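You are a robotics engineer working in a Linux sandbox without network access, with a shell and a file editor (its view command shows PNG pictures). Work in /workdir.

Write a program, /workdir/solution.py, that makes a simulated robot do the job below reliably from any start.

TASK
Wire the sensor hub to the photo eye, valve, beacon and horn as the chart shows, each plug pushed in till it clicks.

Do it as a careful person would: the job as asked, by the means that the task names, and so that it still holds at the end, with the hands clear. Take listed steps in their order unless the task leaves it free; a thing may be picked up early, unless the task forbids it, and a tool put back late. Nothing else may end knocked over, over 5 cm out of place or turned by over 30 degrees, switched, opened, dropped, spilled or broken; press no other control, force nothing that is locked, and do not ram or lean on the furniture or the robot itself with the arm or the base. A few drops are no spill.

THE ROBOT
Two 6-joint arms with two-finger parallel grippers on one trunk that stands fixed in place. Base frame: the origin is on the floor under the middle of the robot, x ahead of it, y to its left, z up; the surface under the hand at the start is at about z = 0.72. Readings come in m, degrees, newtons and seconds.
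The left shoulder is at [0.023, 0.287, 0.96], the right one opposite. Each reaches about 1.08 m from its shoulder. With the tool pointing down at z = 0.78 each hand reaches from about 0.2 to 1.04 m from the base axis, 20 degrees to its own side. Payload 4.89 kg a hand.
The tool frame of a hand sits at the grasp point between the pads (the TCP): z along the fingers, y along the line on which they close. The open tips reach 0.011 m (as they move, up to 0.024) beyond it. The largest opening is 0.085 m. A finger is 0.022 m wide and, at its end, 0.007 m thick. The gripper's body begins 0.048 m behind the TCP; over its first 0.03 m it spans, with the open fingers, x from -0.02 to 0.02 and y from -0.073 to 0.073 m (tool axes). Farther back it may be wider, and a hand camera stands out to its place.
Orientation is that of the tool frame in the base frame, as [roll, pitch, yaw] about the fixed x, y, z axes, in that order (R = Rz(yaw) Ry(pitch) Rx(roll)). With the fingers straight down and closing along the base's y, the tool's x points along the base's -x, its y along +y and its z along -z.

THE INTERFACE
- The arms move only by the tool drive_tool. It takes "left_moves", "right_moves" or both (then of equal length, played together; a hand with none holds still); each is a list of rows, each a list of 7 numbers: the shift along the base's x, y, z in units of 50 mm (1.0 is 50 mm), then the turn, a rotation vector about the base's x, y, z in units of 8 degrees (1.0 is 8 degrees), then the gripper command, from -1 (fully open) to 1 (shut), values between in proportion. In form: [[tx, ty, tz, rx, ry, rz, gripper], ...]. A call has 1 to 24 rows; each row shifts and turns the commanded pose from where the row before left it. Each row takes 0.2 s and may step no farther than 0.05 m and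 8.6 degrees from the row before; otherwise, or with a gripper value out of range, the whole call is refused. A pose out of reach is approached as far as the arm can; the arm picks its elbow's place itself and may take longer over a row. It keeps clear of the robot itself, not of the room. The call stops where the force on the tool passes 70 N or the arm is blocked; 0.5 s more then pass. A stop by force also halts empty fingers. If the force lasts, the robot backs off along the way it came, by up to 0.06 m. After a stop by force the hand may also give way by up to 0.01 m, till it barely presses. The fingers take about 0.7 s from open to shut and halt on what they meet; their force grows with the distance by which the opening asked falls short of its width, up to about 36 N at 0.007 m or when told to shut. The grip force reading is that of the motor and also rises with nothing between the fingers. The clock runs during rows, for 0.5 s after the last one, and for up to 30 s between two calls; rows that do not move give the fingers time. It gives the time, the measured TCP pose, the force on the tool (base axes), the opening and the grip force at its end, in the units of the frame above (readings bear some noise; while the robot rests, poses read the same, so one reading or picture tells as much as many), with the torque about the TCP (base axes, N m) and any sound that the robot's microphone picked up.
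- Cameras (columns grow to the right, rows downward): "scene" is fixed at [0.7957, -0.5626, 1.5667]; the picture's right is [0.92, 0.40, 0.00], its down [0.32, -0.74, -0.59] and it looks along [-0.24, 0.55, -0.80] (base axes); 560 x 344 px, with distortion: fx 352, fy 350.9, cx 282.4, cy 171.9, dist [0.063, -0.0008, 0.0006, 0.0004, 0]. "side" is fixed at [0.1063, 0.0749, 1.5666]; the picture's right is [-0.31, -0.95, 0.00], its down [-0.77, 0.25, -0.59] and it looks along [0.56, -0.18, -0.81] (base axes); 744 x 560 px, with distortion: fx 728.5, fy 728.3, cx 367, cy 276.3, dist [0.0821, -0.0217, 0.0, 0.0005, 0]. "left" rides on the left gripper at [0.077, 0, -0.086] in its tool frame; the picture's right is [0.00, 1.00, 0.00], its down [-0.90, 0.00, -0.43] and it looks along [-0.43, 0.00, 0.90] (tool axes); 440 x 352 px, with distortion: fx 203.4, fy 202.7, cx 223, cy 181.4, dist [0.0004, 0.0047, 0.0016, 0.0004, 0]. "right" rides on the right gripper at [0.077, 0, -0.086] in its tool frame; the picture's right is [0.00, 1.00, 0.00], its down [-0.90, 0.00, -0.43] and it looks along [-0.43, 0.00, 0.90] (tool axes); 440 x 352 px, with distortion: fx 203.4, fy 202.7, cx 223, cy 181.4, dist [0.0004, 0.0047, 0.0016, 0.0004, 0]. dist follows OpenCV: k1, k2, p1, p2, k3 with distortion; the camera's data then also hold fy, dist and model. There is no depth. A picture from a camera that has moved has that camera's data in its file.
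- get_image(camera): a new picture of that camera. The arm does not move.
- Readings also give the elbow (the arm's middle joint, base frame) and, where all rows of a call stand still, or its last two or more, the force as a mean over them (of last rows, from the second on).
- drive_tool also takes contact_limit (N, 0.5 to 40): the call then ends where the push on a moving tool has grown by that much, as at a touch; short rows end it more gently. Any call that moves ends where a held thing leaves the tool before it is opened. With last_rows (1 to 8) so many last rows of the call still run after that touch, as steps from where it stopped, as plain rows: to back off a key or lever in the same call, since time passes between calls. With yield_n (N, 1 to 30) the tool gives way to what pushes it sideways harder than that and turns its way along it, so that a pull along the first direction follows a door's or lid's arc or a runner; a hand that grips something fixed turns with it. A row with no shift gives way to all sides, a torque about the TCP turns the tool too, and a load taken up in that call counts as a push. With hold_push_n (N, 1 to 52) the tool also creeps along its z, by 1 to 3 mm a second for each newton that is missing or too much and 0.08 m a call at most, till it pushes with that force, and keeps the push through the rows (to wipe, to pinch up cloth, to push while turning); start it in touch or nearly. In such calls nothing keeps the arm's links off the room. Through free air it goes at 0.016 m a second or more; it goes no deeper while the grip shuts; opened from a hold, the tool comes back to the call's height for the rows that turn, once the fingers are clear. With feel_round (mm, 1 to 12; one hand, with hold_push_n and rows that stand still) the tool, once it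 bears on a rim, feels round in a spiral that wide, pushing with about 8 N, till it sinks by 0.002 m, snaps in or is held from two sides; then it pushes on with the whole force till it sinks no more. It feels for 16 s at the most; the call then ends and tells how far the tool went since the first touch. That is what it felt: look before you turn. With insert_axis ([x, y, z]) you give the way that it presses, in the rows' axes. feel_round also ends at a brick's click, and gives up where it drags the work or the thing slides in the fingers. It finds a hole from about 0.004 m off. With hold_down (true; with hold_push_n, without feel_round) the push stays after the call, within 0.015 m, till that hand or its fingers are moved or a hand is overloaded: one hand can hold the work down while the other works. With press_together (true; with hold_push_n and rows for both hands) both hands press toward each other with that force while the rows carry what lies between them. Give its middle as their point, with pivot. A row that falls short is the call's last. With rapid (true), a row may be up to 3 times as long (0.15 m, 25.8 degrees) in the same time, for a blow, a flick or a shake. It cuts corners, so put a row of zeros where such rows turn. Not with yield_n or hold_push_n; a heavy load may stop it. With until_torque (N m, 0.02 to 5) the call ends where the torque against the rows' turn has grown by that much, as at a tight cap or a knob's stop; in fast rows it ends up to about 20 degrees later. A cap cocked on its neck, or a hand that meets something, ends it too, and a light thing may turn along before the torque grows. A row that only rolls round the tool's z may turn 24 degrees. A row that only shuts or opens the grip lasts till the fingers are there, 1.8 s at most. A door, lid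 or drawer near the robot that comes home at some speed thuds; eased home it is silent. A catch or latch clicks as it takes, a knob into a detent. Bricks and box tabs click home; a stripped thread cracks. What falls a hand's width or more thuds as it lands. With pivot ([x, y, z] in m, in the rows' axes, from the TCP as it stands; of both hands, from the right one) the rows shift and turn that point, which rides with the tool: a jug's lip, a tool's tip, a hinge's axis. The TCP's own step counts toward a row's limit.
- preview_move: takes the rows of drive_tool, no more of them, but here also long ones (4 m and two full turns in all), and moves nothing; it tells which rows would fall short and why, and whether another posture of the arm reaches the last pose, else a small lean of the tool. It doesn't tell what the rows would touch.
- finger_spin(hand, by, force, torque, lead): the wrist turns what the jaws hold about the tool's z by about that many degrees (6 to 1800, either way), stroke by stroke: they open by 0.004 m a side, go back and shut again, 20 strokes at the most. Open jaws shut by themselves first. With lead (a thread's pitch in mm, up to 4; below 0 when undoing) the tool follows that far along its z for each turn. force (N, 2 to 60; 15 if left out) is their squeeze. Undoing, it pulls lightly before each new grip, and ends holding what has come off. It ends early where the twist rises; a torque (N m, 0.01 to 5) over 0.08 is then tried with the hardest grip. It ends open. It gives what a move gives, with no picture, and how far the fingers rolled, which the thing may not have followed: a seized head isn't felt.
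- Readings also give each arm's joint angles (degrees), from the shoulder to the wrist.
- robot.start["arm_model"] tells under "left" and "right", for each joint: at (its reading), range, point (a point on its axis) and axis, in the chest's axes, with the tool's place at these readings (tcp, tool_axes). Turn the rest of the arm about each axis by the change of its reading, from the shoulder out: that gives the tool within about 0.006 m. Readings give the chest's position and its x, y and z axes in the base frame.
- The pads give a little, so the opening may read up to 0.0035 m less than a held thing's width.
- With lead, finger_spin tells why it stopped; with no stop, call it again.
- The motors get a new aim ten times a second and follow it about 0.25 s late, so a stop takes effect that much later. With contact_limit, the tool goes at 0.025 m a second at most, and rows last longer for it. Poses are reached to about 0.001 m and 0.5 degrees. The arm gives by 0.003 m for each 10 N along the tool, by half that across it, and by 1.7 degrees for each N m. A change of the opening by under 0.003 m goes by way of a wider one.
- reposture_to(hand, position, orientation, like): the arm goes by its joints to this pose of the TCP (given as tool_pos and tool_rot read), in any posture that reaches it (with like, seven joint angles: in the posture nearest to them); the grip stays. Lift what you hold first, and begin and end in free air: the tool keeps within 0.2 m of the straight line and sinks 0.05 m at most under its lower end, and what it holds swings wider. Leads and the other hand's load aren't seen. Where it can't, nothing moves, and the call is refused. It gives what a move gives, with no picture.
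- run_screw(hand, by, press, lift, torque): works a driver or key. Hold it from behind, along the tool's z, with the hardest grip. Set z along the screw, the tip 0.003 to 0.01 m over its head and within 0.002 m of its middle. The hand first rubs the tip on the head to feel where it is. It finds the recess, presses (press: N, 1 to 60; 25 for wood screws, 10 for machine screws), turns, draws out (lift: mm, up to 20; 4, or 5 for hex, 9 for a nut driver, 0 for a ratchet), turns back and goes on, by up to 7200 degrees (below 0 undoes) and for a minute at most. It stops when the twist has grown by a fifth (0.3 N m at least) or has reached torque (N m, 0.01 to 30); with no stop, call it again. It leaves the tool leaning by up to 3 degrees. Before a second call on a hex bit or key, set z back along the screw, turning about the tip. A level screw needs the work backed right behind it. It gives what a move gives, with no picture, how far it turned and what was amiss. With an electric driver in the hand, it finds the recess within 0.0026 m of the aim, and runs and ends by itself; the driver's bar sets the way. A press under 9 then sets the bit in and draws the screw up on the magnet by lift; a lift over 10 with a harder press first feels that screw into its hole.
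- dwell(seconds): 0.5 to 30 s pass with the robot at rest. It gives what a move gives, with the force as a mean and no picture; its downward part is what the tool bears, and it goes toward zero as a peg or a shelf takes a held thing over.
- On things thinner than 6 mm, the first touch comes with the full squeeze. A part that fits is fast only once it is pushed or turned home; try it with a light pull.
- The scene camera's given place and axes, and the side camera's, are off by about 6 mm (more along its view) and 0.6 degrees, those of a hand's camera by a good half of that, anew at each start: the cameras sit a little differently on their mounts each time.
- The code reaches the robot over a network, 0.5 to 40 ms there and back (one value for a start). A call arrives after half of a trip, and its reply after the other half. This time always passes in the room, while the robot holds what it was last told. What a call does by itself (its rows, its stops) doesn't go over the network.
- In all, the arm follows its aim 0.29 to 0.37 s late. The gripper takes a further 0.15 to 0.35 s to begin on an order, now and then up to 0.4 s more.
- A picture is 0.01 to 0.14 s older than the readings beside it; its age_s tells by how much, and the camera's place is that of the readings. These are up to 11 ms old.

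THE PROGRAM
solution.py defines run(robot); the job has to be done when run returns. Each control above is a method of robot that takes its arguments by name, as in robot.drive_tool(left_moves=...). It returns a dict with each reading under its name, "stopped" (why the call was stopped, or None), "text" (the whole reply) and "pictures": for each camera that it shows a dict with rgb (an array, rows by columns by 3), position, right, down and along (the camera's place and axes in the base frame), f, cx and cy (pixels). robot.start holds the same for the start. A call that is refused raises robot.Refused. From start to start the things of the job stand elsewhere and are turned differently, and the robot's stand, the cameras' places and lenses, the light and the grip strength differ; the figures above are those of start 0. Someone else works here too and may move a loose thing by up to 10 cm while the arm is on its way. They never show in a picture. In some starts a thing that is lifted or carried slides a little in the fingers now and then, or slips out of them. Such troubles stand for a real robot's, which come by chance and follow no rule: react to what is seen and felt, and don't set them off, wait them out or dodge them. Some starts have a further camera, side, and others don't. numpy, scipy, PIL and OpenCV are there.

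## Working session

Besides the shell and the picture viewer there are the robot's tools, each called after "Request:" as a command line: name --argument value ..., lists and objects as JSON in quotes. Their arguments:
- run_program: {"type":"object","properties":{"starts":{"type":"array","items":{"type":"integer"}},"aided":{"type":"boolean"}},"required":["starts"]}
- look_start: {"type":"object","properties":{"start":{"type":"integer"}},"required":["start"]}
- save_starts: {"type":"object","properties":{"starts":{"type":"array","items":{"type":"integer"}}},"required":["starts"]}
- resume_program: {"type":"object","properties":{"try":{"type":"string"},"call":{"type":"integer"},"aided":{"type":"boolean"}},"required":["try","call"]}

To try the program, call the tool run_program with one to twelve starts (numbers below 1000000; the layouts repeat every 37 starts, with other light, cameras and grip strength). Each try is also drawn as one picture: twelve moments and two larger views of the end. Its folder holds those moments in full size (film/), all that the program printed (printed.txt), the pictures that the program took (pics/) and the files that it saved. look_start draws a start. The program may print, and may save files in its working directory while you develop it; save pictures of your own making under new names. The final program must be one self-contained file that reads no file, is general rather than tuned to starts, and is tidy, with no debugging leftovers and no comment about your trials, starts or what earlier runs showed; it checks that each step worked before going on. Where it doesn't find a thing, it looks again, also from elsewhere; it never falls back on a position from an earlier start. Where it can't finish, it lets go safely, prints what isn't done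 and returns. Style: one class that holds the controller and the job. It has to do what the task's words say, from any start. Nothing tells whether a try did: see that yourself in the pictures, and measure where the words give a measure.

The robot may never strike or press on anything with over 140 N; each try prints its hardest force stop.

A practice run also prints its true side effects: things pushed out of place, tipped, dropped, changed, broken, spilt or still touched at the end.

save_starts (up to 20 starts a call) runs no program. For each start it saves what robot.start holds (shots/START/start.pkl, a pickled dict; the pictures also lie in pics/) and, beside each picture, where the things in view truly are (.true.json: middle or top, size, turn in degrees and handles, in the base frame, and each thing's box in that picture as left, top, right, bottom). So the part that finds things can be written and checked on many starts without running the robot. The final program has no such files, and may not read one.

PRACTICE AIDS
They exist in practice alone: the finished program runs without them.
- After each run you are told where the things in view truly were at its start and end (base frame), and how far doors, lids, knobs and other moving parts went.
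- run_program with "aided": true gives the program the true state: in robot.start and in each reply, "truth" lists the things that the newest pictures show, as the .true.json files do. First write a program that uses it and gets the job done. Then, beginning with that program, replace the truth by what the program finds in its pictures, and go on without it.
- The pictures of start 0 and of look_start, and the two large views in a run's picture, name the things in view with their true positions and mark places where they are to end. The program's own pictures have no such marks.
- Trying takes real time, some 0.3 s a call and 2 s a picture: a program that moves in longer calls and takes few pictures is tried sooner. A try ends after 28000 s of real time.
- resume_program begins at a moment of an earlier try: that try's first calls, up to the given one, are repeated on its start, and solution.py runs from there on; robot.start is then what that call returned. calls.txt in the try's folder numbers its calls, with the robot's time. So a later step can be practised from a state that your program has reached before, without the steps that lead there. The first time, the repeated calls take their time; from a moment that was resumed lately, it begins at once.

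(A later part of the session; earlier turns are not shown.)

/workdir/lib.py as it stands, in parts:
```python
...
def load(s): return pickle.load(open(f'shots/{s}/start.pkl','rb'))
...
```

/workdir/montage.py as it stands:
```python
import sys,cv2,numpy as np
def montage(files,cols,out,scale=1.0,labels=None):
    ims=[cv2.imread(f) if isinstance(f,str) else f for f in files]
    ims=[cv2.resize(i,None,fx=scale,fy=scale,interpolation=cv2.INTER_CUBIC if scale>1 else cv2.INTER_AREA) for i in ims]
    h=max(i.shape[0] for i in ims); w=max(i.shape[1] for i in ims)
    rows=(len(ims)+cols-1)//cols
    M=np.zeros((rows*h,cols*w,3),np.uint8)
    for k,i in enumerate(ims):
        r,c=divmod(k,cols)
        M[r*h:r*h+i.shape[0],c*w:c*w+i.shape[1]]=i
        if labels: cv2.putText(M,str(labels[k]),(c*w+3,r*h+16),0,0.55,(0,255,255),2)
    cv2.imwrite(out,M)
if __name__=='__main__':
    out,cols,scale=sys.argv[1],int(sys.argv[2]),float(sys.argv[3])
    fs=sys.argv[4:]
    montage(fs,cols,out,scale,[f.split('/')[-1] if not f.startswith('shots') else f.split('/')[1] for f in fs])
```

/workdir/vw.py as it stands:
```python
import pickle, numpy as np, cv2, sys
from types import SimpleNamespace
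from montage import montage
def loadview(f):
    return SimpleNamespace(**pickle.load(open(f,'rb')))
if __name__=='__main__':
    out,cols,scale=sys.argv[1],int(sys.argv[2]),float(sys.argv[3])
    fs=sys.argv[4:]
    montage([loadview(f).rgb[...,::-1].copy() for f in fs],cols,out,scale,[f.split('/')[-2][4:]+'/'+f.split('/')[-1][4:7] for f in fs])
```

Request:
run_program --starts '[0,4,9,12,14,19,20,22,24,31]'

```text
start 0: the program ran to its end; ended at 782 s after 383 calls; force stops 0; side effects: none; picture: runs/012_start0/film.png
truly, at the start (base frame, m): lead with red plugs middle [0.688, -0.087, 0.724]; red plug middle [0.503, 0.033, 0.727], turned -133.0 degrees; red plug middle [0.877, -0.202, 0.727], turned -130.0 degrees; lead with green plugs middle [0.662, -0.129, 0.725]; green plug middle [0.812, -0.264, 0.727], turned -149.0 degrees; green plug middle [0.49, -0.167, 0.727], turned -49.0 degrees; lead with white plugs middle [0.637, 0.034, 0.724]; white plug middle [0.483, 0.194, 0.727], turned 53.0 degrees; white plug middle [0.753, -0.157, 0.728], turned 13.0 degrees; lead with blue plugs middle [0.567, -0.125, 0.723]; blue plug middle [0.702, -0.304, 0.727], turned 55.0 degrees; blue plug middle [0.429, 0.053, 0.727], turned 25.0 degrees; wiring chart middle [0.819, 0.184, 0.853], turned -44.0 degrees
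truly, at the end (base frame, m): lead with red plugs middle [0.678, -0.088, 0.746]; red plug middle [0.661, 0.043, 0.75], turned 136.0 degrees; red plug middle [0.819, -0.115, 0.75], turned -44.0 degrees; lead with green plugs middle [0.596, 0.024, 0.743]; green plug middle [0.53, 0.174, 0.75], turned -41.0 degrees; green plug middle [0.691, 0.012, 0.748], turned -76.0 degrees; lead with white plugs middle [0.721, -0.103, 0.742]; white plug middle [0.72, -0.017, 0.751], turned 138.0 degrees; white plug middle [0.88, -0.177, 0.75], turned -52.0 degrees; lead with blue plugs middle [0.596, -0.045, 0.741]; blue plug middle [0.75, -0.046, 0.75], turned -42.0 degrees; blue plug middle [0.592, 0.112, 0.75], turned 119.0 degrees
All eight plugs clicked home.
setbacks {'eye': 1, 'port 3': 0.25, 'beacon': 0.5, 'horn': 2.25} clock 782.1 views 113

start 4: the program ran to its end; ended at 569 s after 284 calls; force stops 0; side effects: none; picture: runs/012_start4/film.png
truly, at the start (base frame, m): lead with red plugs middle [0.762, 0.017, 0.727]; red plug middle [0.591, 0.163, 0.727], turned 53.0 degrees; red plug middle [0.926, -0.137, 0.727], turned 45.0 degrees; lead with green plugs middle [0.669, -0.176, 0.723]; green plug middle [0.828, -0.334, 0.727], turned 56.0 degrees; green plug middle [0.509, -0.018, 0.727], turned -124.0 degrees; lead with white plugs middle [0.668, 0.049, 0.723]; white plug middle [0.509, 0.208, 0.727], turned 41.0 degrees; white plug middle [0.836, -0.098, 0.727], turned -125.0 degrees; lead with blue plugs middle [0.703, -0.074, 0.723]; blue plug middle [0.882, -0.209, 0.727], turned 54.0 degrees; blue plug middle [0.523, 0.062, 0.727], turned 52.0 degrees
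truly, at the end (base frame, m): lead with red plugs middle [0.699, -0.078, 0.737]; red plug middle [0.696, 0.078, 0.75], turned -45.0 degrees; red plug middle [0.854, -0.079, 0.75], turned 135.0 degrees; lead with green plugs middle [0.572, 0.051, 0.736]; green plug middle [0.726, 0.049, 0.75], turned -43.0 degrees; green plug middle [0.564, 0.211, 0.75], turned -175.0 degrees; lead with white plugs middle [0.757, -0.135, 0.736]; white plug middle [0.756, 0.019, 0.75], turned -50.0 degrees; white plug middle [0.917, -0.144, 0.748], turned 171.0 degrees; lead with blue plugs middle [0.632, -0.01, 0.734]; blue plug middle [0.785, -0.011, 0.75], turned 141.0 degrees; blue plug middle [0.628, 0.147, 0.75], turned -46.0 degrees
All eight plugs clicked home.
setbacks {'port 1': 0.25, 'port 4': 0.25, 'beacon': 3.25} clock 568.8 views 81

start 9: the program ran to its end; ended at 476 s after 235 calls; force stops 0; side effects: none; picture: runs/012_start9/film.png
truly, at the start (base frame, m): lead with red plugs middle [0.698, 0.117, 0.723]; red plug middle [0.476, 0.147, 0.727], turned -81.0 degrees; red plug middle [0.921, 0.086, 0.727], turned -103.0 degrees; lead with green plugs middle [0.673, -0.056, 0.723]; green plug middle [0.898, -0.055, 0.727], turned 101.0 degrees; green plug middle [0.448, -0.058, 0.727], turned -78.0 degrees; lead with white plugs middle [0.601, 0.099, 0.723]; white plug middle [0.379, 0.121, 0.727], turned 91.0 degrees; white plug middle [0.821, 0.058, 0.727], turned -99.0 degrees; lead with blue plugs middle [0.566, 0.053, 0.725]; blue plug middle [0.778, 0.124, 0.727], turned 112.0 degrees; blue plug middle [0.344, 0.029, 0.727], turned 88.0 degrees; wiring chart middle [0.559, 0.406, 0.853], turned -5.0 degrees
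truly, at the end (base frame, m): lead with red plugs middle [0.701, 0.04, 0.738]; red plug middle [0.587, 0.148, 0.75], turned 0.0 degrees; red plug middle [0.81, 0.148, 0.75], turned 180.0 degrees; lead with green plugs middle [0.519, 0.04, 0.736]; green plug middle [0.629, 0.148, 0.75], turned 2.0 degrees; green plug middle [0.4, 0.148, 0.75], turned -177.0 degrees; lead with white plugs middle [0.781, 0.042, 0.735]; white plug middle [0.671, 0.148, 0.75], turned -1.0 degrees; white plug middle [0.9, 0.148, 0.75], turned -180.0 degrees; lead with blue plugs middle [0.604, 0.04, 0.737]; blue plug middle [0.713, 0.147, 0.75], turned 172.0 degrees; blue plug middle [0.49, 0.148, 0.75], turned -1.0 degrees; wiring chart middle [0.559, 0.406, 0.853], turned -5.0 degrees
All eight plugs clicked home.
setbacks {'port 1': 0.25, 'port 4': 1, 'beacon': 0.25} clock 475.9 views 69

start 12: the program ran to its end; ended at 458 s after 219 calls; force stops 0; side effects: none; picture: runs/012_start12/film.png
truly, at the start (base frame, m): lead with red plugs middle [0.717, -0.053, 0.723]; red plug middle [0.569, 0.116, 0.727], turned -121.0 degrees; red plug middle [0.865, -0.222, 0.727], turned -144.0 degrees; lead with green plugs middle [0.596, -0.059, 0.723]; green plug middle [0.768, -0.203, 0.727], turned 61.0 degrees; green plug middle [0.423, 0.085, 0.727], turned -120.0 degrees; lead with white plugs middle [0.717, 0.065, 0.723]; white plug middle [0.527, 0.186, 0.727], turned 34.0 degrees; white plug middle [0.907, -0.054, 0.727], turned -127.0 degrees; lead with blue plugs middle [0.66, 0.149, 0.726]; blue plug middle [0.692, -0.062, 0.727], turned 172.0 degrees; blue plug middle [0.527, 0.318, 0.727], turned -128.0 degrees; wiring chart middle [0.902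, 0.26, 0.853], turned -54.0 degrees
truly, at the end (base frame, m): lead with red plugs middle [0.696, -0.005, 0.735]; red plug middle [0.696, 0.149, 0.75], turned -61.0 degrees; red plug middle [0.854, -0.009, 0.75], turned -48.0 degrees; lead with green plugs middle [0.571, 0.121, 0.739]; green plug middle [0.726, 0.119, 0.75], turned -53.0 degrees; green plug middle [0.564, 0.281, 0.75], turned 149.0 degrees; lead with white plugs middle [0.756, -0.055, 0.735]; white plug middle [0.755, 0.09, 0.75], turned 150.0 degrees; white plug middle [0.918, -0.072, 0.75], turned -62.0 degrees; lead with blue plugs middle [0.626, 0.065, 0.736]; blue plug middle [0.785, 0.06, 0.75], turned -46.0 degrees; blue plug middle [0.628, 0.218, 0.75], turned 135.0 degrees; wiring chart middle [0.902, 0.26, 0.853], turned -54.0 degrees
All eight plugs clicked home.
setbacks {'horn': 0.5} clock 458.3 views 65

start 14: the program ran to its end; ended at 464 s after 233 calls; force stops 0; side effects: none; picture: runs/012_start14/film.png
truly, at the start (base frame, m): lead with red plugs middle [0.823, 0.005, 0.725]; red plug middle [0.715, 0.203, 0.727], turned 29.0 degrees; red plug middle [0.937, -0.188, 0.727], turned 30.0 degrees; lead with green plugs middle [0.684, -0.041, 0.723]; green plug middle [0.842, -0.201, 0.727], turned 55.0 degrees; green plug middle [0.526, 0.119, 0.727], turned -124.0 degrees; lead with white plugs middle [0.721, 0.132, 0.723]; white plug middle [0.547, 0.273, 0.727], turned 26.0 degrees; white plug middle [0.896, -0.01, 0.727], turned -162.0 degrees; lead with blue plugs middle [0.716, 0.111, 0.725]; blue plug middle [0.817, -0.088, 0.727], turned -150.0 degrees; blue plug middle [0.605, 0.306, 0.727], turned -143.0 degrees; clamp plate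 middle [0.983, -0.346, 0.726], turned -45.0 degrees; wiring chart middle [1.052, 0.243, 0.853], turned -52.0 degrees
truly, at the end (base frame, m): lead with red plugs middle [0.776, -0.008, 0.735]; red plug middle [0.767, 0.149, 0.75], turned -115.0 degrees; red plug middle [0.925, -0.009, 0.75], turned 140.0 degrees; lead with green plugs middle [0.643, 0.121, 0.735]; green plug middle [0.797, 0.119, 0.75], turned 135.0 degrees; green plug middle [0.635, 0.281, 0.75], turned -70.0 degrees; lead with white plugs middle [0.821, -0.046, 0.736]; white plug middle [0.826, 0.09, 0.75], turned 135.0 degrees; white plug middle [0.988, -0.072, 0.75], turned -45.0 degrees; lead with blue plugs middle [0.703, 0.06, 0.735]; blue plug middle [0.856, 0.06, 0.75], turned -47.0 degrees; blue plug middle [0.698, 0.218, 0.75], turned 138.0 degrees; wiring chart middle [1.052, 0.243, 0.853], turned -52.0 degrees
All eight plugs clicked home.
setbacks {'valve': 0.25, 'horn': 1.25} clock 464.2 views 69

start 19: the program ran to its end; ended at 1145 s after 578 calls; force stops 0; side effects: none; picture: runs/012_start19/film.png
truly, at the start (base frame, m): lead with red plugs middle [0.748, -0.056, 0.724]; red plug middle [0.639, 0.133, 0.727], turned 178.0 degrees; red plug middle [0.899, -0.22, 0.727], turned -140.0 degrees; lead with green plugs middle [0.649, -0.173, 0.724]; green plug middle [0.79, -0.348, 0.727], turned -141.0 degrees; green plug middle [0.503, -0.002, 0.728], turned -134.0 degrees; lead with white plugs middle [0.627, 0.028, 0.725]; white plug middle [0.557, 0.189, 0.727], turned -132.0 degrees; white plug middle [0.497, -0.039, 0.728], turned 89.0 degrees; lead with blue plugs middle [0.642, 0.011, 0.729]; blue plug middle [0.846, -0.07,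 0.727], turned 75.0 degrees; blue plug middle [0.494, 0.166, 0.727], turned 27.0 degrees; clamp plate middle [0.912, -0.417, 0.726], turned -45.0 degrees; wiring chart middle [0.904, 0.248, 0.853], turned -40.0 degrees
truly, at the end (base frame, m): lead with red plugs middle [0.695, -0.074, 0.735]; red plug middle [0.696, 0.078, 0.75], turned 145.0 degrees; red plug middle [0.854, -0.079, 0.75], turned -76.0 degrees; lead with green plugs middle [0.572, 0.051, 0.734]; green plug middle [0.726, 0.049, 0.75], turned 143.0 degrees; green plug middle [0.564, 0.211, 0.75], turned 145.0 degrees; lead with white plugs middle [0.784, -0.089, 0.747]; white plug middle [0.916, -0.143, 0.75], turned -49.0 degrees; white plug middle [0.756, 0.019, 0.75], turned -50.0 degrees; lead with blue plugs middle [0.641, -0.015, 0.743]; blue plug middle [0.785, -0.011, 0.75], turned 135.0 degrees; blue plug middle [0.628, 0.147, 0.75], turned -45.0 degrees
All eight plugs clicked home.
setbacks {'valve': 1.25, 'port 1': 7.75, 'port 3': 1, 'port 4': 1.5, 'horn': 1.25} clock 1145.1 views 168

start 20: the program ran to its end; ended at 487 s after 241 calls; force stops 0; side effects: none; picture: runs/012_start20/film.png
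truly, at the start (base frame, m): lead with red plugs middle [0.692, -0.402, 0.723]; red plug middle [0.685, -0.177, 0.727], turned -15.0 degrees; red plug middle [0.698, -0.627, 0.727], turned 178.0 degrees; lead with green plugs middle [0.64, -0.485, 0.723]; green plug middle [0.589, -0.703, 0.727], turned 20.0 degrees; green plug middle [0.7, -0.268, 0.727], turned 148.0 degrees; lead with white plugs middle [0.613, -0.374, 0.724]; white plug middle [0.598, -0.151, 0.727], turned 3.0 degrees; white plug middle [0.659, -0.594, 0.728], turned 10.0 degrees; lead with blue plugs middle [0.521, -0.472, 0.723]; blue plug middle [0.478, -0.692, 0.727], turned -10.0 degrees; blue plug middle [0.563, -0.251, 0.727], turned -12.0 degrees; clamp plate middle [0.5, -0.84, 0.726], turned -90.0 degrees
truly, at the end (base frame, m): lead with red plugs middle [0.596, -0.467, 0.739]; red plug middle [0.698, -0.337, 0.75], turned 89.0 degrees; red plug middle [0.698, -0.56, 0.75], turned -89.0 degrees; lead with green plugs middle [0.617, -0.305, 0.739]; green plug middle [0.698, -0.379, 0.75], turned 88.0 degrees; green plug middle [0.698, -0.151, 0.75], turned -88.0 degrees; lead with white plugs middle [0.594, -0.521, 0.734]; white plug middle [0.698, -0.421, 0.75], turned -89.0 degrees; white plug middle [0.698, -0.65, 0.75], turned 91.0 degrees; lead with blue plugs middle [0.59, -0.356, 0.735]; blue plug middle [0.698, -0.463, 0.75], turned -89.0 degrees; blue plug middle [0.698, -0.24, 0.75], turned 94.0 degrees
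All eight plugs clicked home.
setbacks {'eye': 0.25, 'port 3': 0.25, 'beacon': 0.25} clock 486.6 views 69

start 22: the program ran to its end; ended at 569 s after 278 calls; force stops 0; side effects: none; picture: runs/012_start22/film.png
truly, at the start (base frame, m): lead with red plugs middle [0.774, -0.029, 0.724]; red plug middle [0.656, 0.16, 0.728], turned -167.0 degrees; red plug middle [0.911, -0.207, 0.727], turned -142.0 degrees; lead with green plugs middle [0.629, -0.083, 0.723]; green plug middle [0.787, -0.243, 0.727], turned 55.0 degrees; green plug middle [0.471, 0.077, 0.727], turned -124.0 degrees; lead with white plugs middle [0.794, 0.047, 0.723]; white plug middle [0.638, 0.209, 0.727], turned -5.0 degrees; white plug middle [0.948, -0.117, 0.727], turned -144.0 degrees; lead with blue plugs middle [0.711, 0.071, 0.723]; blue plug middle [0.877, -0.08, 0.727], turned 94.0 degrees; blue plug middle [0.536, 0.212, 0.727], turned 35.0 degrees; clamp plate middle [0.948, -0.382, 0.726], turned -45.0 degrees
truly, at the end (base frame, m): lead with red plugs middle [0.737, -0.042, 0.735]; red plug middle [0.731, 0.114, 0.749], turned -50.0 degrees; red plug middle [0.889, -0.044, 0.75], turned 135.0 degrees; lead with green plugs middle [0.607, 0.086, 0.735]; green plug middle [0.761, 0.084, 0.749], turned -56.0 degrees; green plug middle [0.599, 0.246, 0.75], turned 139.0 degrees; lead with white plugs middle [0.79, -0.087, 0.734]; white plug middle [0.791, 0.054, 0.75], turned -46.0 degrees; white plug middle [0.953, -0.108, 0.75], turned 135.0 degrees; lead with blue plugs middle [0.666, 0.026, 0.734]; blue plug middle [0.821, 0.025, 0.75], turned -45.0 degrees; blue plug middle [0.663, 0.182, 0.75], turned 148.0 degrees
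All eight plugs clicked home.
setbacks {'port 1': 0.25, 'port 3': 1.25, 'port 4': 0.25, 'horn': 0.25} clock 568.7 views 77

start 24: the program ran to its end; ended at 1250 s after 602 calls; force stops 0; side effects: none; picture: runs/012_start24/film.png
truly, at the start (base frame, m): lead with red plugs middle [0.73, -0.057, 0.726]; red plug middle [0.602, 0.129, 0.727], turned -144.0 degrees; red plug middle [0.852, -0.245, 0.727], turned -144.0 degrees; lead with green plugs middle [0.648, -0.169, 0.723]; green plug middle [0.784, -0.348, 0.727], turned 48.0 degrees; green plug middle [0.511, 0.009, 0.727], turned -132.0 degrees; lead with white plugs middle [0.764, -0.034, 0.725]; white plug middle [0.623, 0.13, 0.729], turned 43.0 degrees; white plug middle [0.946, -0.164, 0.727], turned 57.0 degrees; lead with blue plugs middle [0.669, 0.024, 0.726]; blue plug middle [0.836, -0.124, 0.727], turned -134.0 degrees; blue plug middle [0.479, 0.141, 0.727], turned -117.0 degrees
truly, at the end (base frame, m): lead with red plugs middle [0.702, -0.081, 0.736]; red plug middle [0.696, 0.078, 0.75], turned 136.0 degrees; red plug middle [0.854, -0.08, 0.75], turned -46.0 degrees; lead with green plugs middle [0.573, 0.05, 0.735]; green plug middle [0.726, 0.049, 0.75], turned -88.0 degrees; green plug middle [0.564, 0.211, 0.75], turned 140.0 degrees; lead with white plugs middle [0.737, -0.102, 0.733]; white plug middle [0.679, 0.06, 0.73], turned -23.0 degrees; white plug middle [0.917, -0.143, 0.75], turned 134.0 degrees; lead with blue plugs middle [0.651, -0.01, 0.732]; blue plug middle [0.785, -0.011, 0.75], turned -61.0 degrees; blue plug middle [0.627, 0.145, 0.749], turned -108.0 degrees
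Not done: no plug in port 3.
setbacks {'port 1': 7.25, 'port 3': 10, 'beacon': 1, 'horn': 1.75} clock 1250.4 views 203

start 31: the program ran to its end; ended at 544 s after 268 calls; force stops 0; side effects: none; picture: runs/012_start31/film.png
truly, at the start (base frame, m): lead with red plugs middle [0.745, 0.092, 0.725]; red plug middle [0.635, 0.287, 0.727], turned 37.0 degrees; red plug middle [0.866, -0.098, 0.727], turned 37.0 degrees; lead with green plugs middle [0.666, -0.04, 0.723]; green plug middle [0.819, -0.205, 0.727], turned 53.0 degrees; green plug middle [0.513, 0.124, 0.727], turned -126.0 degrees; lead with white plugs middle [0.695, 0.162, 0.723]; white plug middle [0.52, 0.302, 0.727], turned -101.0 degrees; white plug middle [0.867, 0.018, 0.727], turned -138.0 degrees; lead with blue plugs middle [0.724, 0.175, 0.725]; blue plug middle [0.842, -0.013, 0.727], turned 22.0 degrees; blue plug middle [0.574, 0.341, 0.727], turned 42.0 degrees; wiring chart middle [0.816, 0.396, 0.853], turned -40.0 degrees
truly, at the end (base frame, m): lead with red plugs middle [0.712, 0.067, 0.735]; red plug middle [0.696, 0.22, 0.75], turned 135.0 degrees; red plug middle [0.854, 0.062, 0.75], turned -47.0 degrees; lead with green plugs middle [0.571, 0.192, 0.735]; green plug middle [0.726, 0.19, 0.75], turned -51.0 degrees; green plug middle [0.564, 0.352, 0.75], turned 143.0 degrees; lead with white plugs middle [0.761, 0.007, 0.736]; white plug middle [0.756, 0.16, 0.75], turned -46.0 degrees; white plug middle [0.918, -0.002, 0.75], turned 135.0 degrees; lead with blue plugs middle [0.641, 0.128, 0.735]; blue plug middle [0.786, 0.13, 0.75], turned 137.0 degrees; blue plug middle [0.628, 0.288, 0.75], turned 138.0 degrees; wiring chart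 middle [0.816, 0.396, 0.853], turned -40.0 degrees
All eight plugs clicked home.
setbacks {'valve': 1.25, 'port 1': 1, 'port 3': 0.25, 'horn': 0.25} clock 544.3 views 77
```

```bash
cd /workdir; python an.py 012
```

```text
== 012_start0 17 tasks
 v8 red beacon aside (259, -38): h7; draw lever48->(240,-160,h-27)
 v12 white horn (144, -88): h7; depth0.2; nudge [-3.5 27.8 0. ]; SETBACK
 v16 green port 2 (-46, -280): h269; SLID[-20.5, 1.0, 0.0141][-23.0, 1.0, 0.014]; ok
 v22 white port 3 aside (-298, -34): h166; draw lever53->(-280,-100,h-172)
 v32 white port 3 (-330, -136): h192; ok; lost
 v43 red port 1 (-190, -170): h191; depth2.1; ok; lost
 v54 white horn (98, -26): h34; draw lever53->(100,-100,h-3)
 v64 white horn (113, -111): h353; depth-3.8; nudge [ -3.6 -27.8 0. ]; SETBACK; HEARD pop
 v81 blue port 4 (183, -228): h350; ok; seated beacon [-0.  -0.  -0.3] 90 0.0; seated port 2 [ 0.2 -3.3 -0.1] 91 0.85
 v90 green eye (-254, -7): h100; z30.2 p2; HEARD pop; HEARD thud; SETBACK
 v96 red beacon (228, -43): h43; slide_out [ 169.5 -100.1 0. ] 83 55 55 0
 v106 green eye (-217, -141): h156; ok; seated port 2 [ 1.  -3.5 -0.1] 93 0.85
== 012_start12 10 tasks
 v14 white horn (308, 7): h19; draw lever126->(260,-100,h-13)
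 v24 white horn (308, -29): h44; draw lever38->(260,-100,h16)
== 012_start14 11 tasks
 v8 white horn aside (138, -38): h5; draw lever38->(110,-110,h-21); cable width 0.0134 [ 95. -46.1 30.3]; SETBACK
 v12 white horn aside (138, -38): h6; draw lever52->(110,-110,h-21)
 v22 blue valve (-294, -18): h158; draw lever64->(-280,-120,h-169)
== 012_start19 30 tasks
 v8 red port 1 aside (-138, -21): h152; draw lever38->(-130,-100,h-176); cable width 0.0145 [-104.4 -36.8 31.3]; SETBACK
 v12 red port 1 aside (-139, -20): h152; draw lever83->(-130,-100,h-176); cable width 0.002 [-60.6 -53. 28.7]; SETBACK
 v22 blue port 4 (148, -19): h39; draw lever38->(170,-110,h8)
 v38 white horn (-245, -13): h169; draw lever38->(-240,-100,h-166); cable width 0.0141 [-208.3 -21.4 29.6]; SETBACK
 v42 white horn (-245, -13): h169; draw lever39->(-240,-100,h-166)
 v46 red port 1 (-143, -24): h128; slide_out [-101.4 -77.5 0. ] 68 60 60 0
 v62 red port 1 (26, -53): h282; unsure [ 25.3 -52.4 6.8] 281 0.44; no cable grip; SETBACK
 v66 red port 1 (26, -53): h102; slide_out [ 30.2 -131.1 0. ] 78 85 85 0; SETBACK; HEARD pop
 v70 red port 1 (21, -76): h108; SETBACK
 v88 red port 1 (33, -88): h93; depth2.3; SLID[-12.0, 1.0, 0.0142][-19.0, 1.0, 0.0142]; SETBACK
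 v94 red port 1 (31, -95): h97; z9.1 p-11; depth-0.5; nudge [-27.3 -3.4 0. ]; SETBACK
 v98 red port 1 (26, -94): h106; slide_out [ 43.6 -182.2 0. ] 88 40 40 0
 v102 red port 1 (40, -110): h103; draw lever73->(10,-160,h142)
 v107 red port 1 (-24, -256): h158; ok; seated port 3 [ 1.  -4.4 -0. ] 91 0.84; seated valve [ 2.9 -3.4 -0. ] 96 0.87; seated port 4 [ 0.1  0.1 -0.3] 89 0.0
 v116 white port 3 (12, -10): h92; z29.8 p6; HEARD pop; SETBACK
 v122 blue valve (-183, -10): h96; z29.9 p2; HEARD pop; SETBACK
 v135 blue port 4 (-29, -29): unsure [-29.5 -29. 6.9] 138 0.59; slide_out [ 51.4 -125.9 0. ] 128 95 95 0; cable width 0.0019 [ 51.2 -127.2 28. ]; SETBACK
 v140 blue port 4 (-31, -27): unsure [-30.8 -27. 6.8] 136 0.65; slide_out [ -1.2 -54.7 0. ] 40 95 95 0; HEARD pop, thud
 v151 blue port 4 (210, -171): h138; ok; seated valve [ 0.7 18.6  0. ] 90 0.0
 v160 blue valve (-33, -119): h94; draw lever88->(20,-100,h113)
== 012_start20 11 tasks
 v14 green eye (-162, -9): h188; draw lever43->(-150,-100,h-160)
 v18 red beacon (223, -16): h3; draw lever109->(180,-110,h-31)
 v40 white horn (193, -98): h6; SLID[-15.0, 1.0, 0.014][-22.0, 1.0, 0.014]; ok
 v46 white port 3 (-128, -139): h181; draw lever38->(-110,-100,h167)
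== 012_start22 13 tasks
 v8 white horn (250, -26): h354; draw lever136->(160,-160,h-56)
 v18 white port 3 (-109, -31): h155; depth-1.8; nudge [ -8.9 -17.9 0. ]; SETBACK
 v22 white port 3 aside (-110, -35): h154; draw lever68->(-100,-120,h-176)
 v26 red port 1 aside (-137, -62): h165; draw lever83->(-140,-150,h-167)
 v36 blue port 4 (196, -44): h21; draw lever43->(170,-190,h-25)
 v70 green port 2 (97, -222): h352; SLID[-20.0, 1.0, 0.0139][-17.5, 0.97, 0.0139]; pushed [ 1. -14.6 -0.3]; felt [ 1.3 -4.6 -2. ] heard: snap
== 012_start24 30 tasks
 v8 white horn (282, -12): h11; draw lever80->(260,-100,h-19)
 v12 white horn (268, -118): h318; draw lever38->(230,-170,h-41)
 v16 white port 3 aside (-157, -35): h159; draw lever38->(-120,-110,h-162); cable width 0.0136 [-118.3 -51.3 32.7]; SETBACK
 v20 red port 1 aside (-153, -54): h178; draw lever44->(-140,-120,h-162); cable width 0.0136 [-107.7 -56.8 28.9]; SETBACK
 v24 white port 3 aside (-159, -38): h164; draw lever63->(-140,-120,h-161); cable width 0.0136 [-98. -56.9 28.5]; SETBACK
 v28 red port 1 aside (-152, -56): h177; draw lever69->(-140,-120,h-162)
 v44 white horn (270, -162): h1; draw lever38->(250,-190,h-12); cable width 0.0141 [ 231.4 -161.4 28.7]; SETBACK
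 v48 red beacon (-161, -128): h159; draw lever38->(-90,-100,h155); cable width 0.0142 [-122.5 -139.8 28.7]; SETBACK
 v52 white horn (270, -162): h359; draw lever52->(250,-190,h-12)
 v68 red port 1 (-133, -124): h172; draw lever43->(-130,-160,h-177); cable width 0.0139 [ -90.4 -129.5 29.3]; SETBACK; lost
 v77 white port 3 (-121, -112): h145; draw lever47->(-80,-100,h161); SETBACK; lost; lost
 v86 white port 3 (-104, -111): h136; z10.7 p-9; depth-7.7; SETBACK; lost
 v95 red port 1 (-124, -122): unsure [-124.3 -120.6 6.8] 160 0.62; draw lever63->(-120,-160,h-180); SETBACK; lost
 v105 green port 2 (297, -255): h352; ok; lost; lost
 v116 green eye (-314, -201): h155; ok; lost; lost
 v127 white port 3 (-103, -115): h134; draw lever59->(-80,-210,h-161); cable width 0.0142 [ -56.9 -155.4 35.9]; SETBACK
 v131 red port 1 (-123, -124): unsure [-122. -122.6 6.7] 154 0.66; draw lever84->(-110,-210,h-163); cable width 0.0144 [ -47. -160. 35.6]; SETBACK; lost
 v141 red port 1 (-422, -69): unsure [-422. -69.1 6.9] 79 0.4; no cable grip; SETBACK; lost; lost
 v151 white port 3 (-103, -112): h134; draw lever85->(-80,-210,h-161); cable width 0.0139 [ -35.1 -164.6 28.3]; SETBACK; lost; lost
 v160 white port 3 (-104, -115): h134; z11.5 p-10; depth-7.3; SETBACK; lost; lost
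 v169 white port 3 (-105, -116): h134; draw lever98->(-80,-210,h-160); cable width 0.0089 [ -23.4 -168.9 24.4]; SETBACK; lost; lost
 v178 white port 3 (-106, -116): h136; draw lever112->(-80,-210,h-160); cable width 0.0142 [ -9.3 -169.2 30.5]; SETBACK; lost; lost
 v187 white port 3 (-106, -116): h136; z11.2 p-9; depth-6.7; SETBACK
 v191 red port 1 (-129, -131): h161; draw lever38->(-120,-210,h-164); cable width 0.0144 [ -92.6 -141.6 35.2]; SETBACK
 v195 red port 1 (-130, -132): h161; draw lever38->(-120,-210,h-163); cable width 0.0144 [ -92.4 -140.8 35.1]; SETBACK
== 012_start31 13 tasks
 v8 white horn aside (197, -38): h1; draw lever42->(150,-150,h-42)
 v18 blue valve (-231, -18): h169; draw lever123->(-230,-120,h-165); cable width 0.0139 [-109.6 -42.1 28.7]; SETBACK
 v22 red port 1 (-150, -25): h150; draw lever62->(-150,-110,h-177); cable width 0.0146 [-96.5 -52.7 28.7]; SETBACK
 v26 red beacon (276, -128): h355; SLID[-20.0, 1.0, 0.0146][-22.5, 1.0, 0.0144]; ok
 v32 blue valve (-237, -14): h172; draw lever118->(-230,-110,h-169)
 v54 white port 3 (-121, -127): h176; draw lever48->(-100,-100,h167)
== 012_start4 14 tasks
 v8 red beacon (247, -6): h360; draw lever40->(190,-160,h-48); cable width 0.0137 [206.8 -5.3 40.1]; SETBACK
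 v12 red port 1 (-193, -31): h188; draw lever84->(-170,-100,h-151)
 v22 red beacon (278, -8): h20; draw lever62->(260,-140,h-17)
 v38 red beacon (254, -84): h37; z7.8 p-9; depth-3.5; nudge [-8.3 11.1 0. ]; SETBACK
 v48 blue port 4 (224, -121): h15; draw lever63->(160,-100,h12)
 v58 red beacon (246, -97): h38; depth-3.2; nudge [ 17.2 -22.1 -0. ]; SETBACK
== 012_start9 11 tasks
 v8 red port 1 (-170, -18): h173; draw lever46->(-220,-100,h-168)
 v18 blue port 4 (115, -32): h46; depth-7.1; SETBACK
 v22 red beacon aside (211, -65): h360; draw lever38->(180,-160,h-34)
```

```bash
cd /workdir && python vw.py /tmp/a.png 4 1.0 runs/012_start0/view0{07,15,21,31,42,53,63,74}.pkl runs/012_start0/view{080,089,105,112}.pkl runs/012_start24/view0{07,08,32,44,68,77,86}.pkl runs/012_start24/view195.pkl; python an.py 012_start0 -a | cut -c1-100; grep -E "^seated" runs/012_start0/log.txt
```

```text
== 012_start0 17 tasks
 v8 red beacon aside (259, -38): h7; draw lever48->(240,-160,h-27)
 v12 white horn (144, -88): h7; depth0.2; nudge [-3.5 27.8 0. ]; SETBACK
 v16 green port 2 (-46, -280): h269; SLID[-20.5, 1.0, 0.0141][-23.0, 1.0, 0.014]; ok
 v22 white port 3 aside (-298, -34): h166; draw lever53->(-280,-100,h-172)
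 v26 green eye (247, -71): h0; ok
 v32 white port 3 (-330, -136): h192; ok; lost
 v43 red port 1 (-190, -170): h191; depth2.1; ok; lost
 v54 white horn (98, -26): h34; draw lever53->(100,-100,h-3)
 v58 red beacon (204, -64): h346; ok
 v64 white horn (113, -111): h353; depth-3.8; nudge [ -3.6 -27.8 0. ]; SETBACK; HEARD pop
 v69 white horn (127, -110): h356; depth2.8; ok
 v75 blue valve (-233, -189): h182; ok
 v81 blue port 4 (183, -228): h350; ok; seated beacon [-0.  -0.  -0.3] 90 0.0; seated port 2 [ 0.2 -
 v90 green eye (-254, -7): h100; z30.2 p2; HEARD pop; HEARD thud; SETBACK
 v96 red beacon (228, -43): h43; slide_out [ 169.5 -100.1 0. ] 83 55 55 0
 v100 red beacon (237, -93): h21; ok
 v106 green eye (-217, -141): h156; ok; seated port 2 [ 1.  -3.5 -0.1] 93 0.85
seated beacon [-0.  -0.  -0.3] 90 0.0
seated port 1 [ 0.4 -2.  -0.1] 90 0.87
seated eye [ 3.9 -2.4 -0. ] 100 0.88
seated port 2 [ 0.2 -3.3 -0.1] 91 0.85
seated horn [-1.8 -1.2  0. ] 82 0.7
seated port 3 [ 0.8 -0.7  0. ] 90 0.84
seated valve [ 0.4 -1.9 -0. ] 90 0.8
seated port 4 [ 0.1 -1.7 -0. ] 89 0.8
seated beacon [-0.  -2.1 -0.1] 89 0.88
seated port 1 [-0.1 -2.2 -0.1] 90 0.88
seated eye [ 2.  -2.1 -0.1] 97 0.88
seated port 2 [ 1.  -3.5 -0.1] 93 0.85
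seated horn [-2.1 -1.3  0. ] 82 0.87
seated port 3 [-0.2 -0.6  0. ] 89 0.83
seated valve [-0.2 -1.7 -0. ] 91 0.82
seated port 4 [-0.  -1.8 -0. ] 88 0.81
```

View /tmp/a.png

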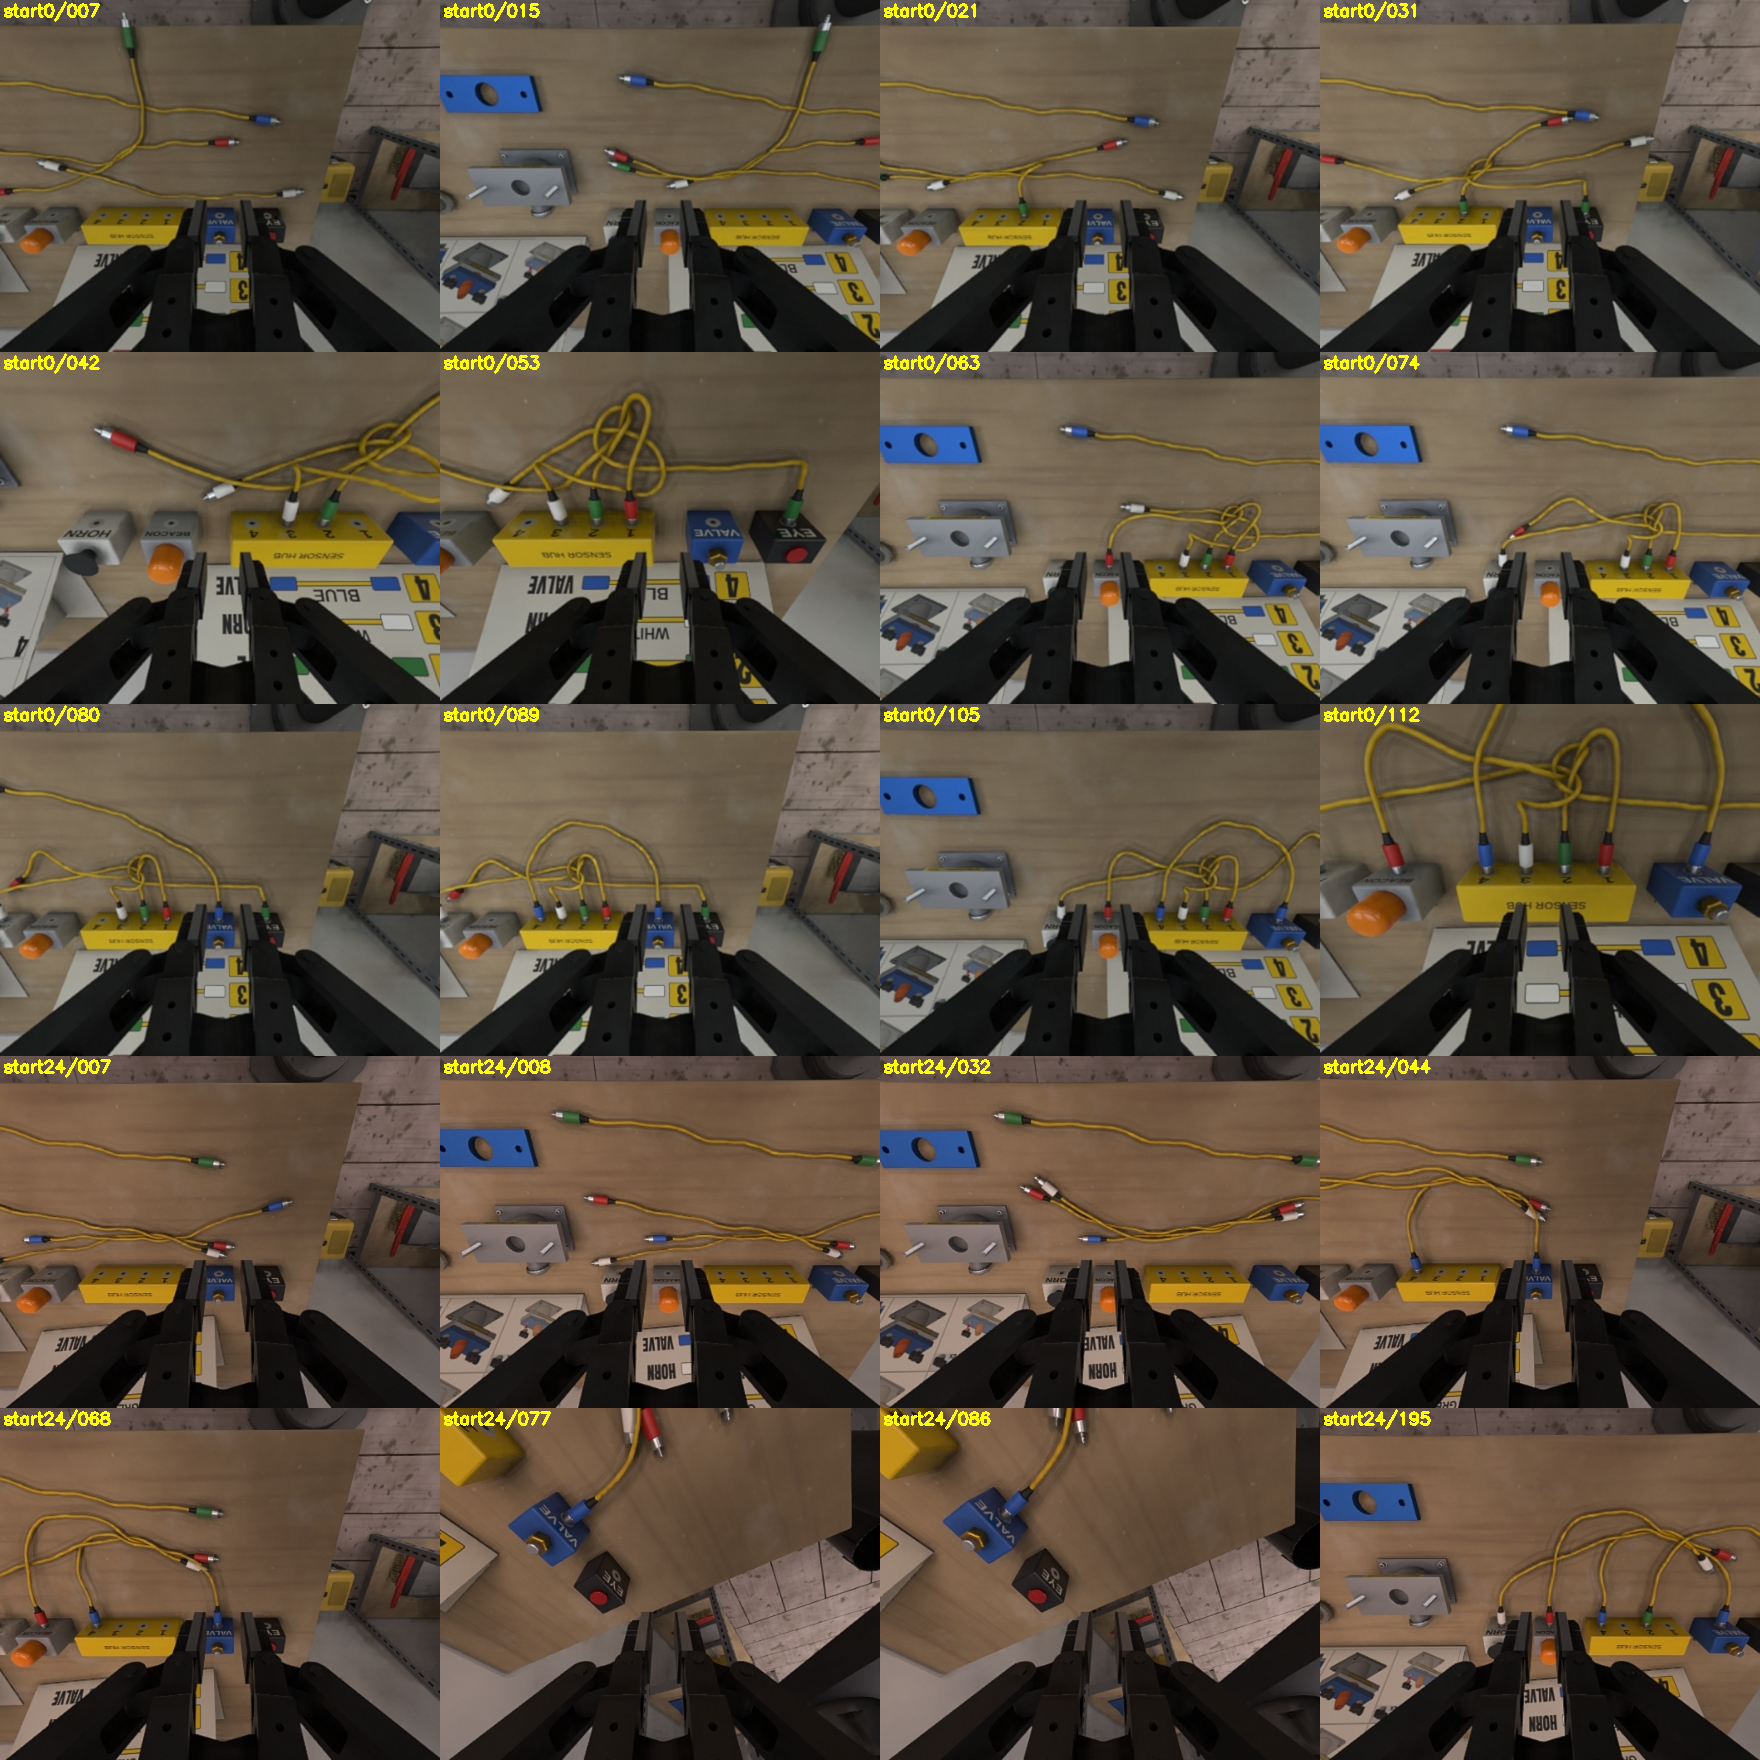

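```bash
cd /workdir && python vw.py /tmp/a.png 4 1.0 runs/012_start19/view0{07,08,22,32,38,46,56,62}.pkl runs/012_start19/view{066,070,088,107}.pkl runs/012_start0/view0{65,66,67,68}.pkl; python an.py 012_start19 -a | cut -c1-50 | head -12; sed -n '/^VIEW 66/,/^VIEW 68/p' runs/012_start0/log.txt | cut -c1-100; python - <<'EOF'
import pickle
s=pickle.load(open('/workdir/shots/0/start.pkl','rb')); print(s['arm_model']['right']['range'])
EOF
```

```text
== 012_start19 30 tasks
 v8 red port 1 aside (-138, -21): h152; draw lever
 v12 red port 1 aside (-139, -20): h152; draw leve
 v16 blue valve (-264, -99): h162; ok
 v22 blue port 4 (148, -19): h39; draw lever38->(1
 v26 red beacon (287, -84): h0; ok
 v32 white port 3 (-117, -244): h215; ok
 v38 white horn (-245, -13): h169; draw lever38->(
 v42 white horn (-245, -13): h169; draw lever39->(
 v46 red port 1 (-143, -24): h128; slide_out [-101
 v50 blue port 4 (165, -120): h351; z11.0 p-9; ok
 v56 white horn (-253, -98): h214; ok
VIEW 66
drive 489.0 [109.2 -95.8  99.9] [ 0.4 -0.1  0. ] 0.022  
VIEW 67
inspect white [ 112.6 -112.     8.8] 352.6 4.0 0.69
  flat [ 112.6 -112.     7. ] 352.6 0.0 0.65
drive 493.5 [ 111.6 -110.6   81. ] [ 0.1  0.4 -0.4] 0.022  
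drive 495.5 [ 110.7 -111.4   45.3] [ 0.5 -0.6 -0.4] 0.022  
drive 497.3 [ 110.9 -110.9   34.5] [ 1.   1.  -0.3] 0.022 stopped in row 6 (right hand): the force o
take 9.3 -3.8 3 0
nudge [ -3.6 -27.8   0. ]
drive 498.1 [ 110.8 -110.8   35.7] [-0.3 -0.   0.2] 0.022  
drive 500.0 [ 110.8 -111.5   35.4] [ 0.6  0.1 -0.4] 0.0161  
drive 501.5 [ 110.2 -120.    35.3] [-0.8  2.1  0.6] 0.0165 stopped in row 5 (right hand): the force 
drive 502.8 [ 110.3 -119.8   35.2] [ 0.8  0.2 -0.4] 0.022  
drive 504.0 [ 109.2 -119.5  119.2] [ 0.5  4.3 -5.1] 0.023  
SETBACK
drive 508.0 [ 169.1 -152.6  257.8] [-0.9 -0.8 -0.4] 0.0219  ['heard: pop']
VIEW 68
[[-170.0, 170.0], [-95.0, 112.0], [0.0, 0.0], [2.0, 164.0], [-66.0, 273.0], [-170.0, 170.0], [-175.0, 175.0]]
```

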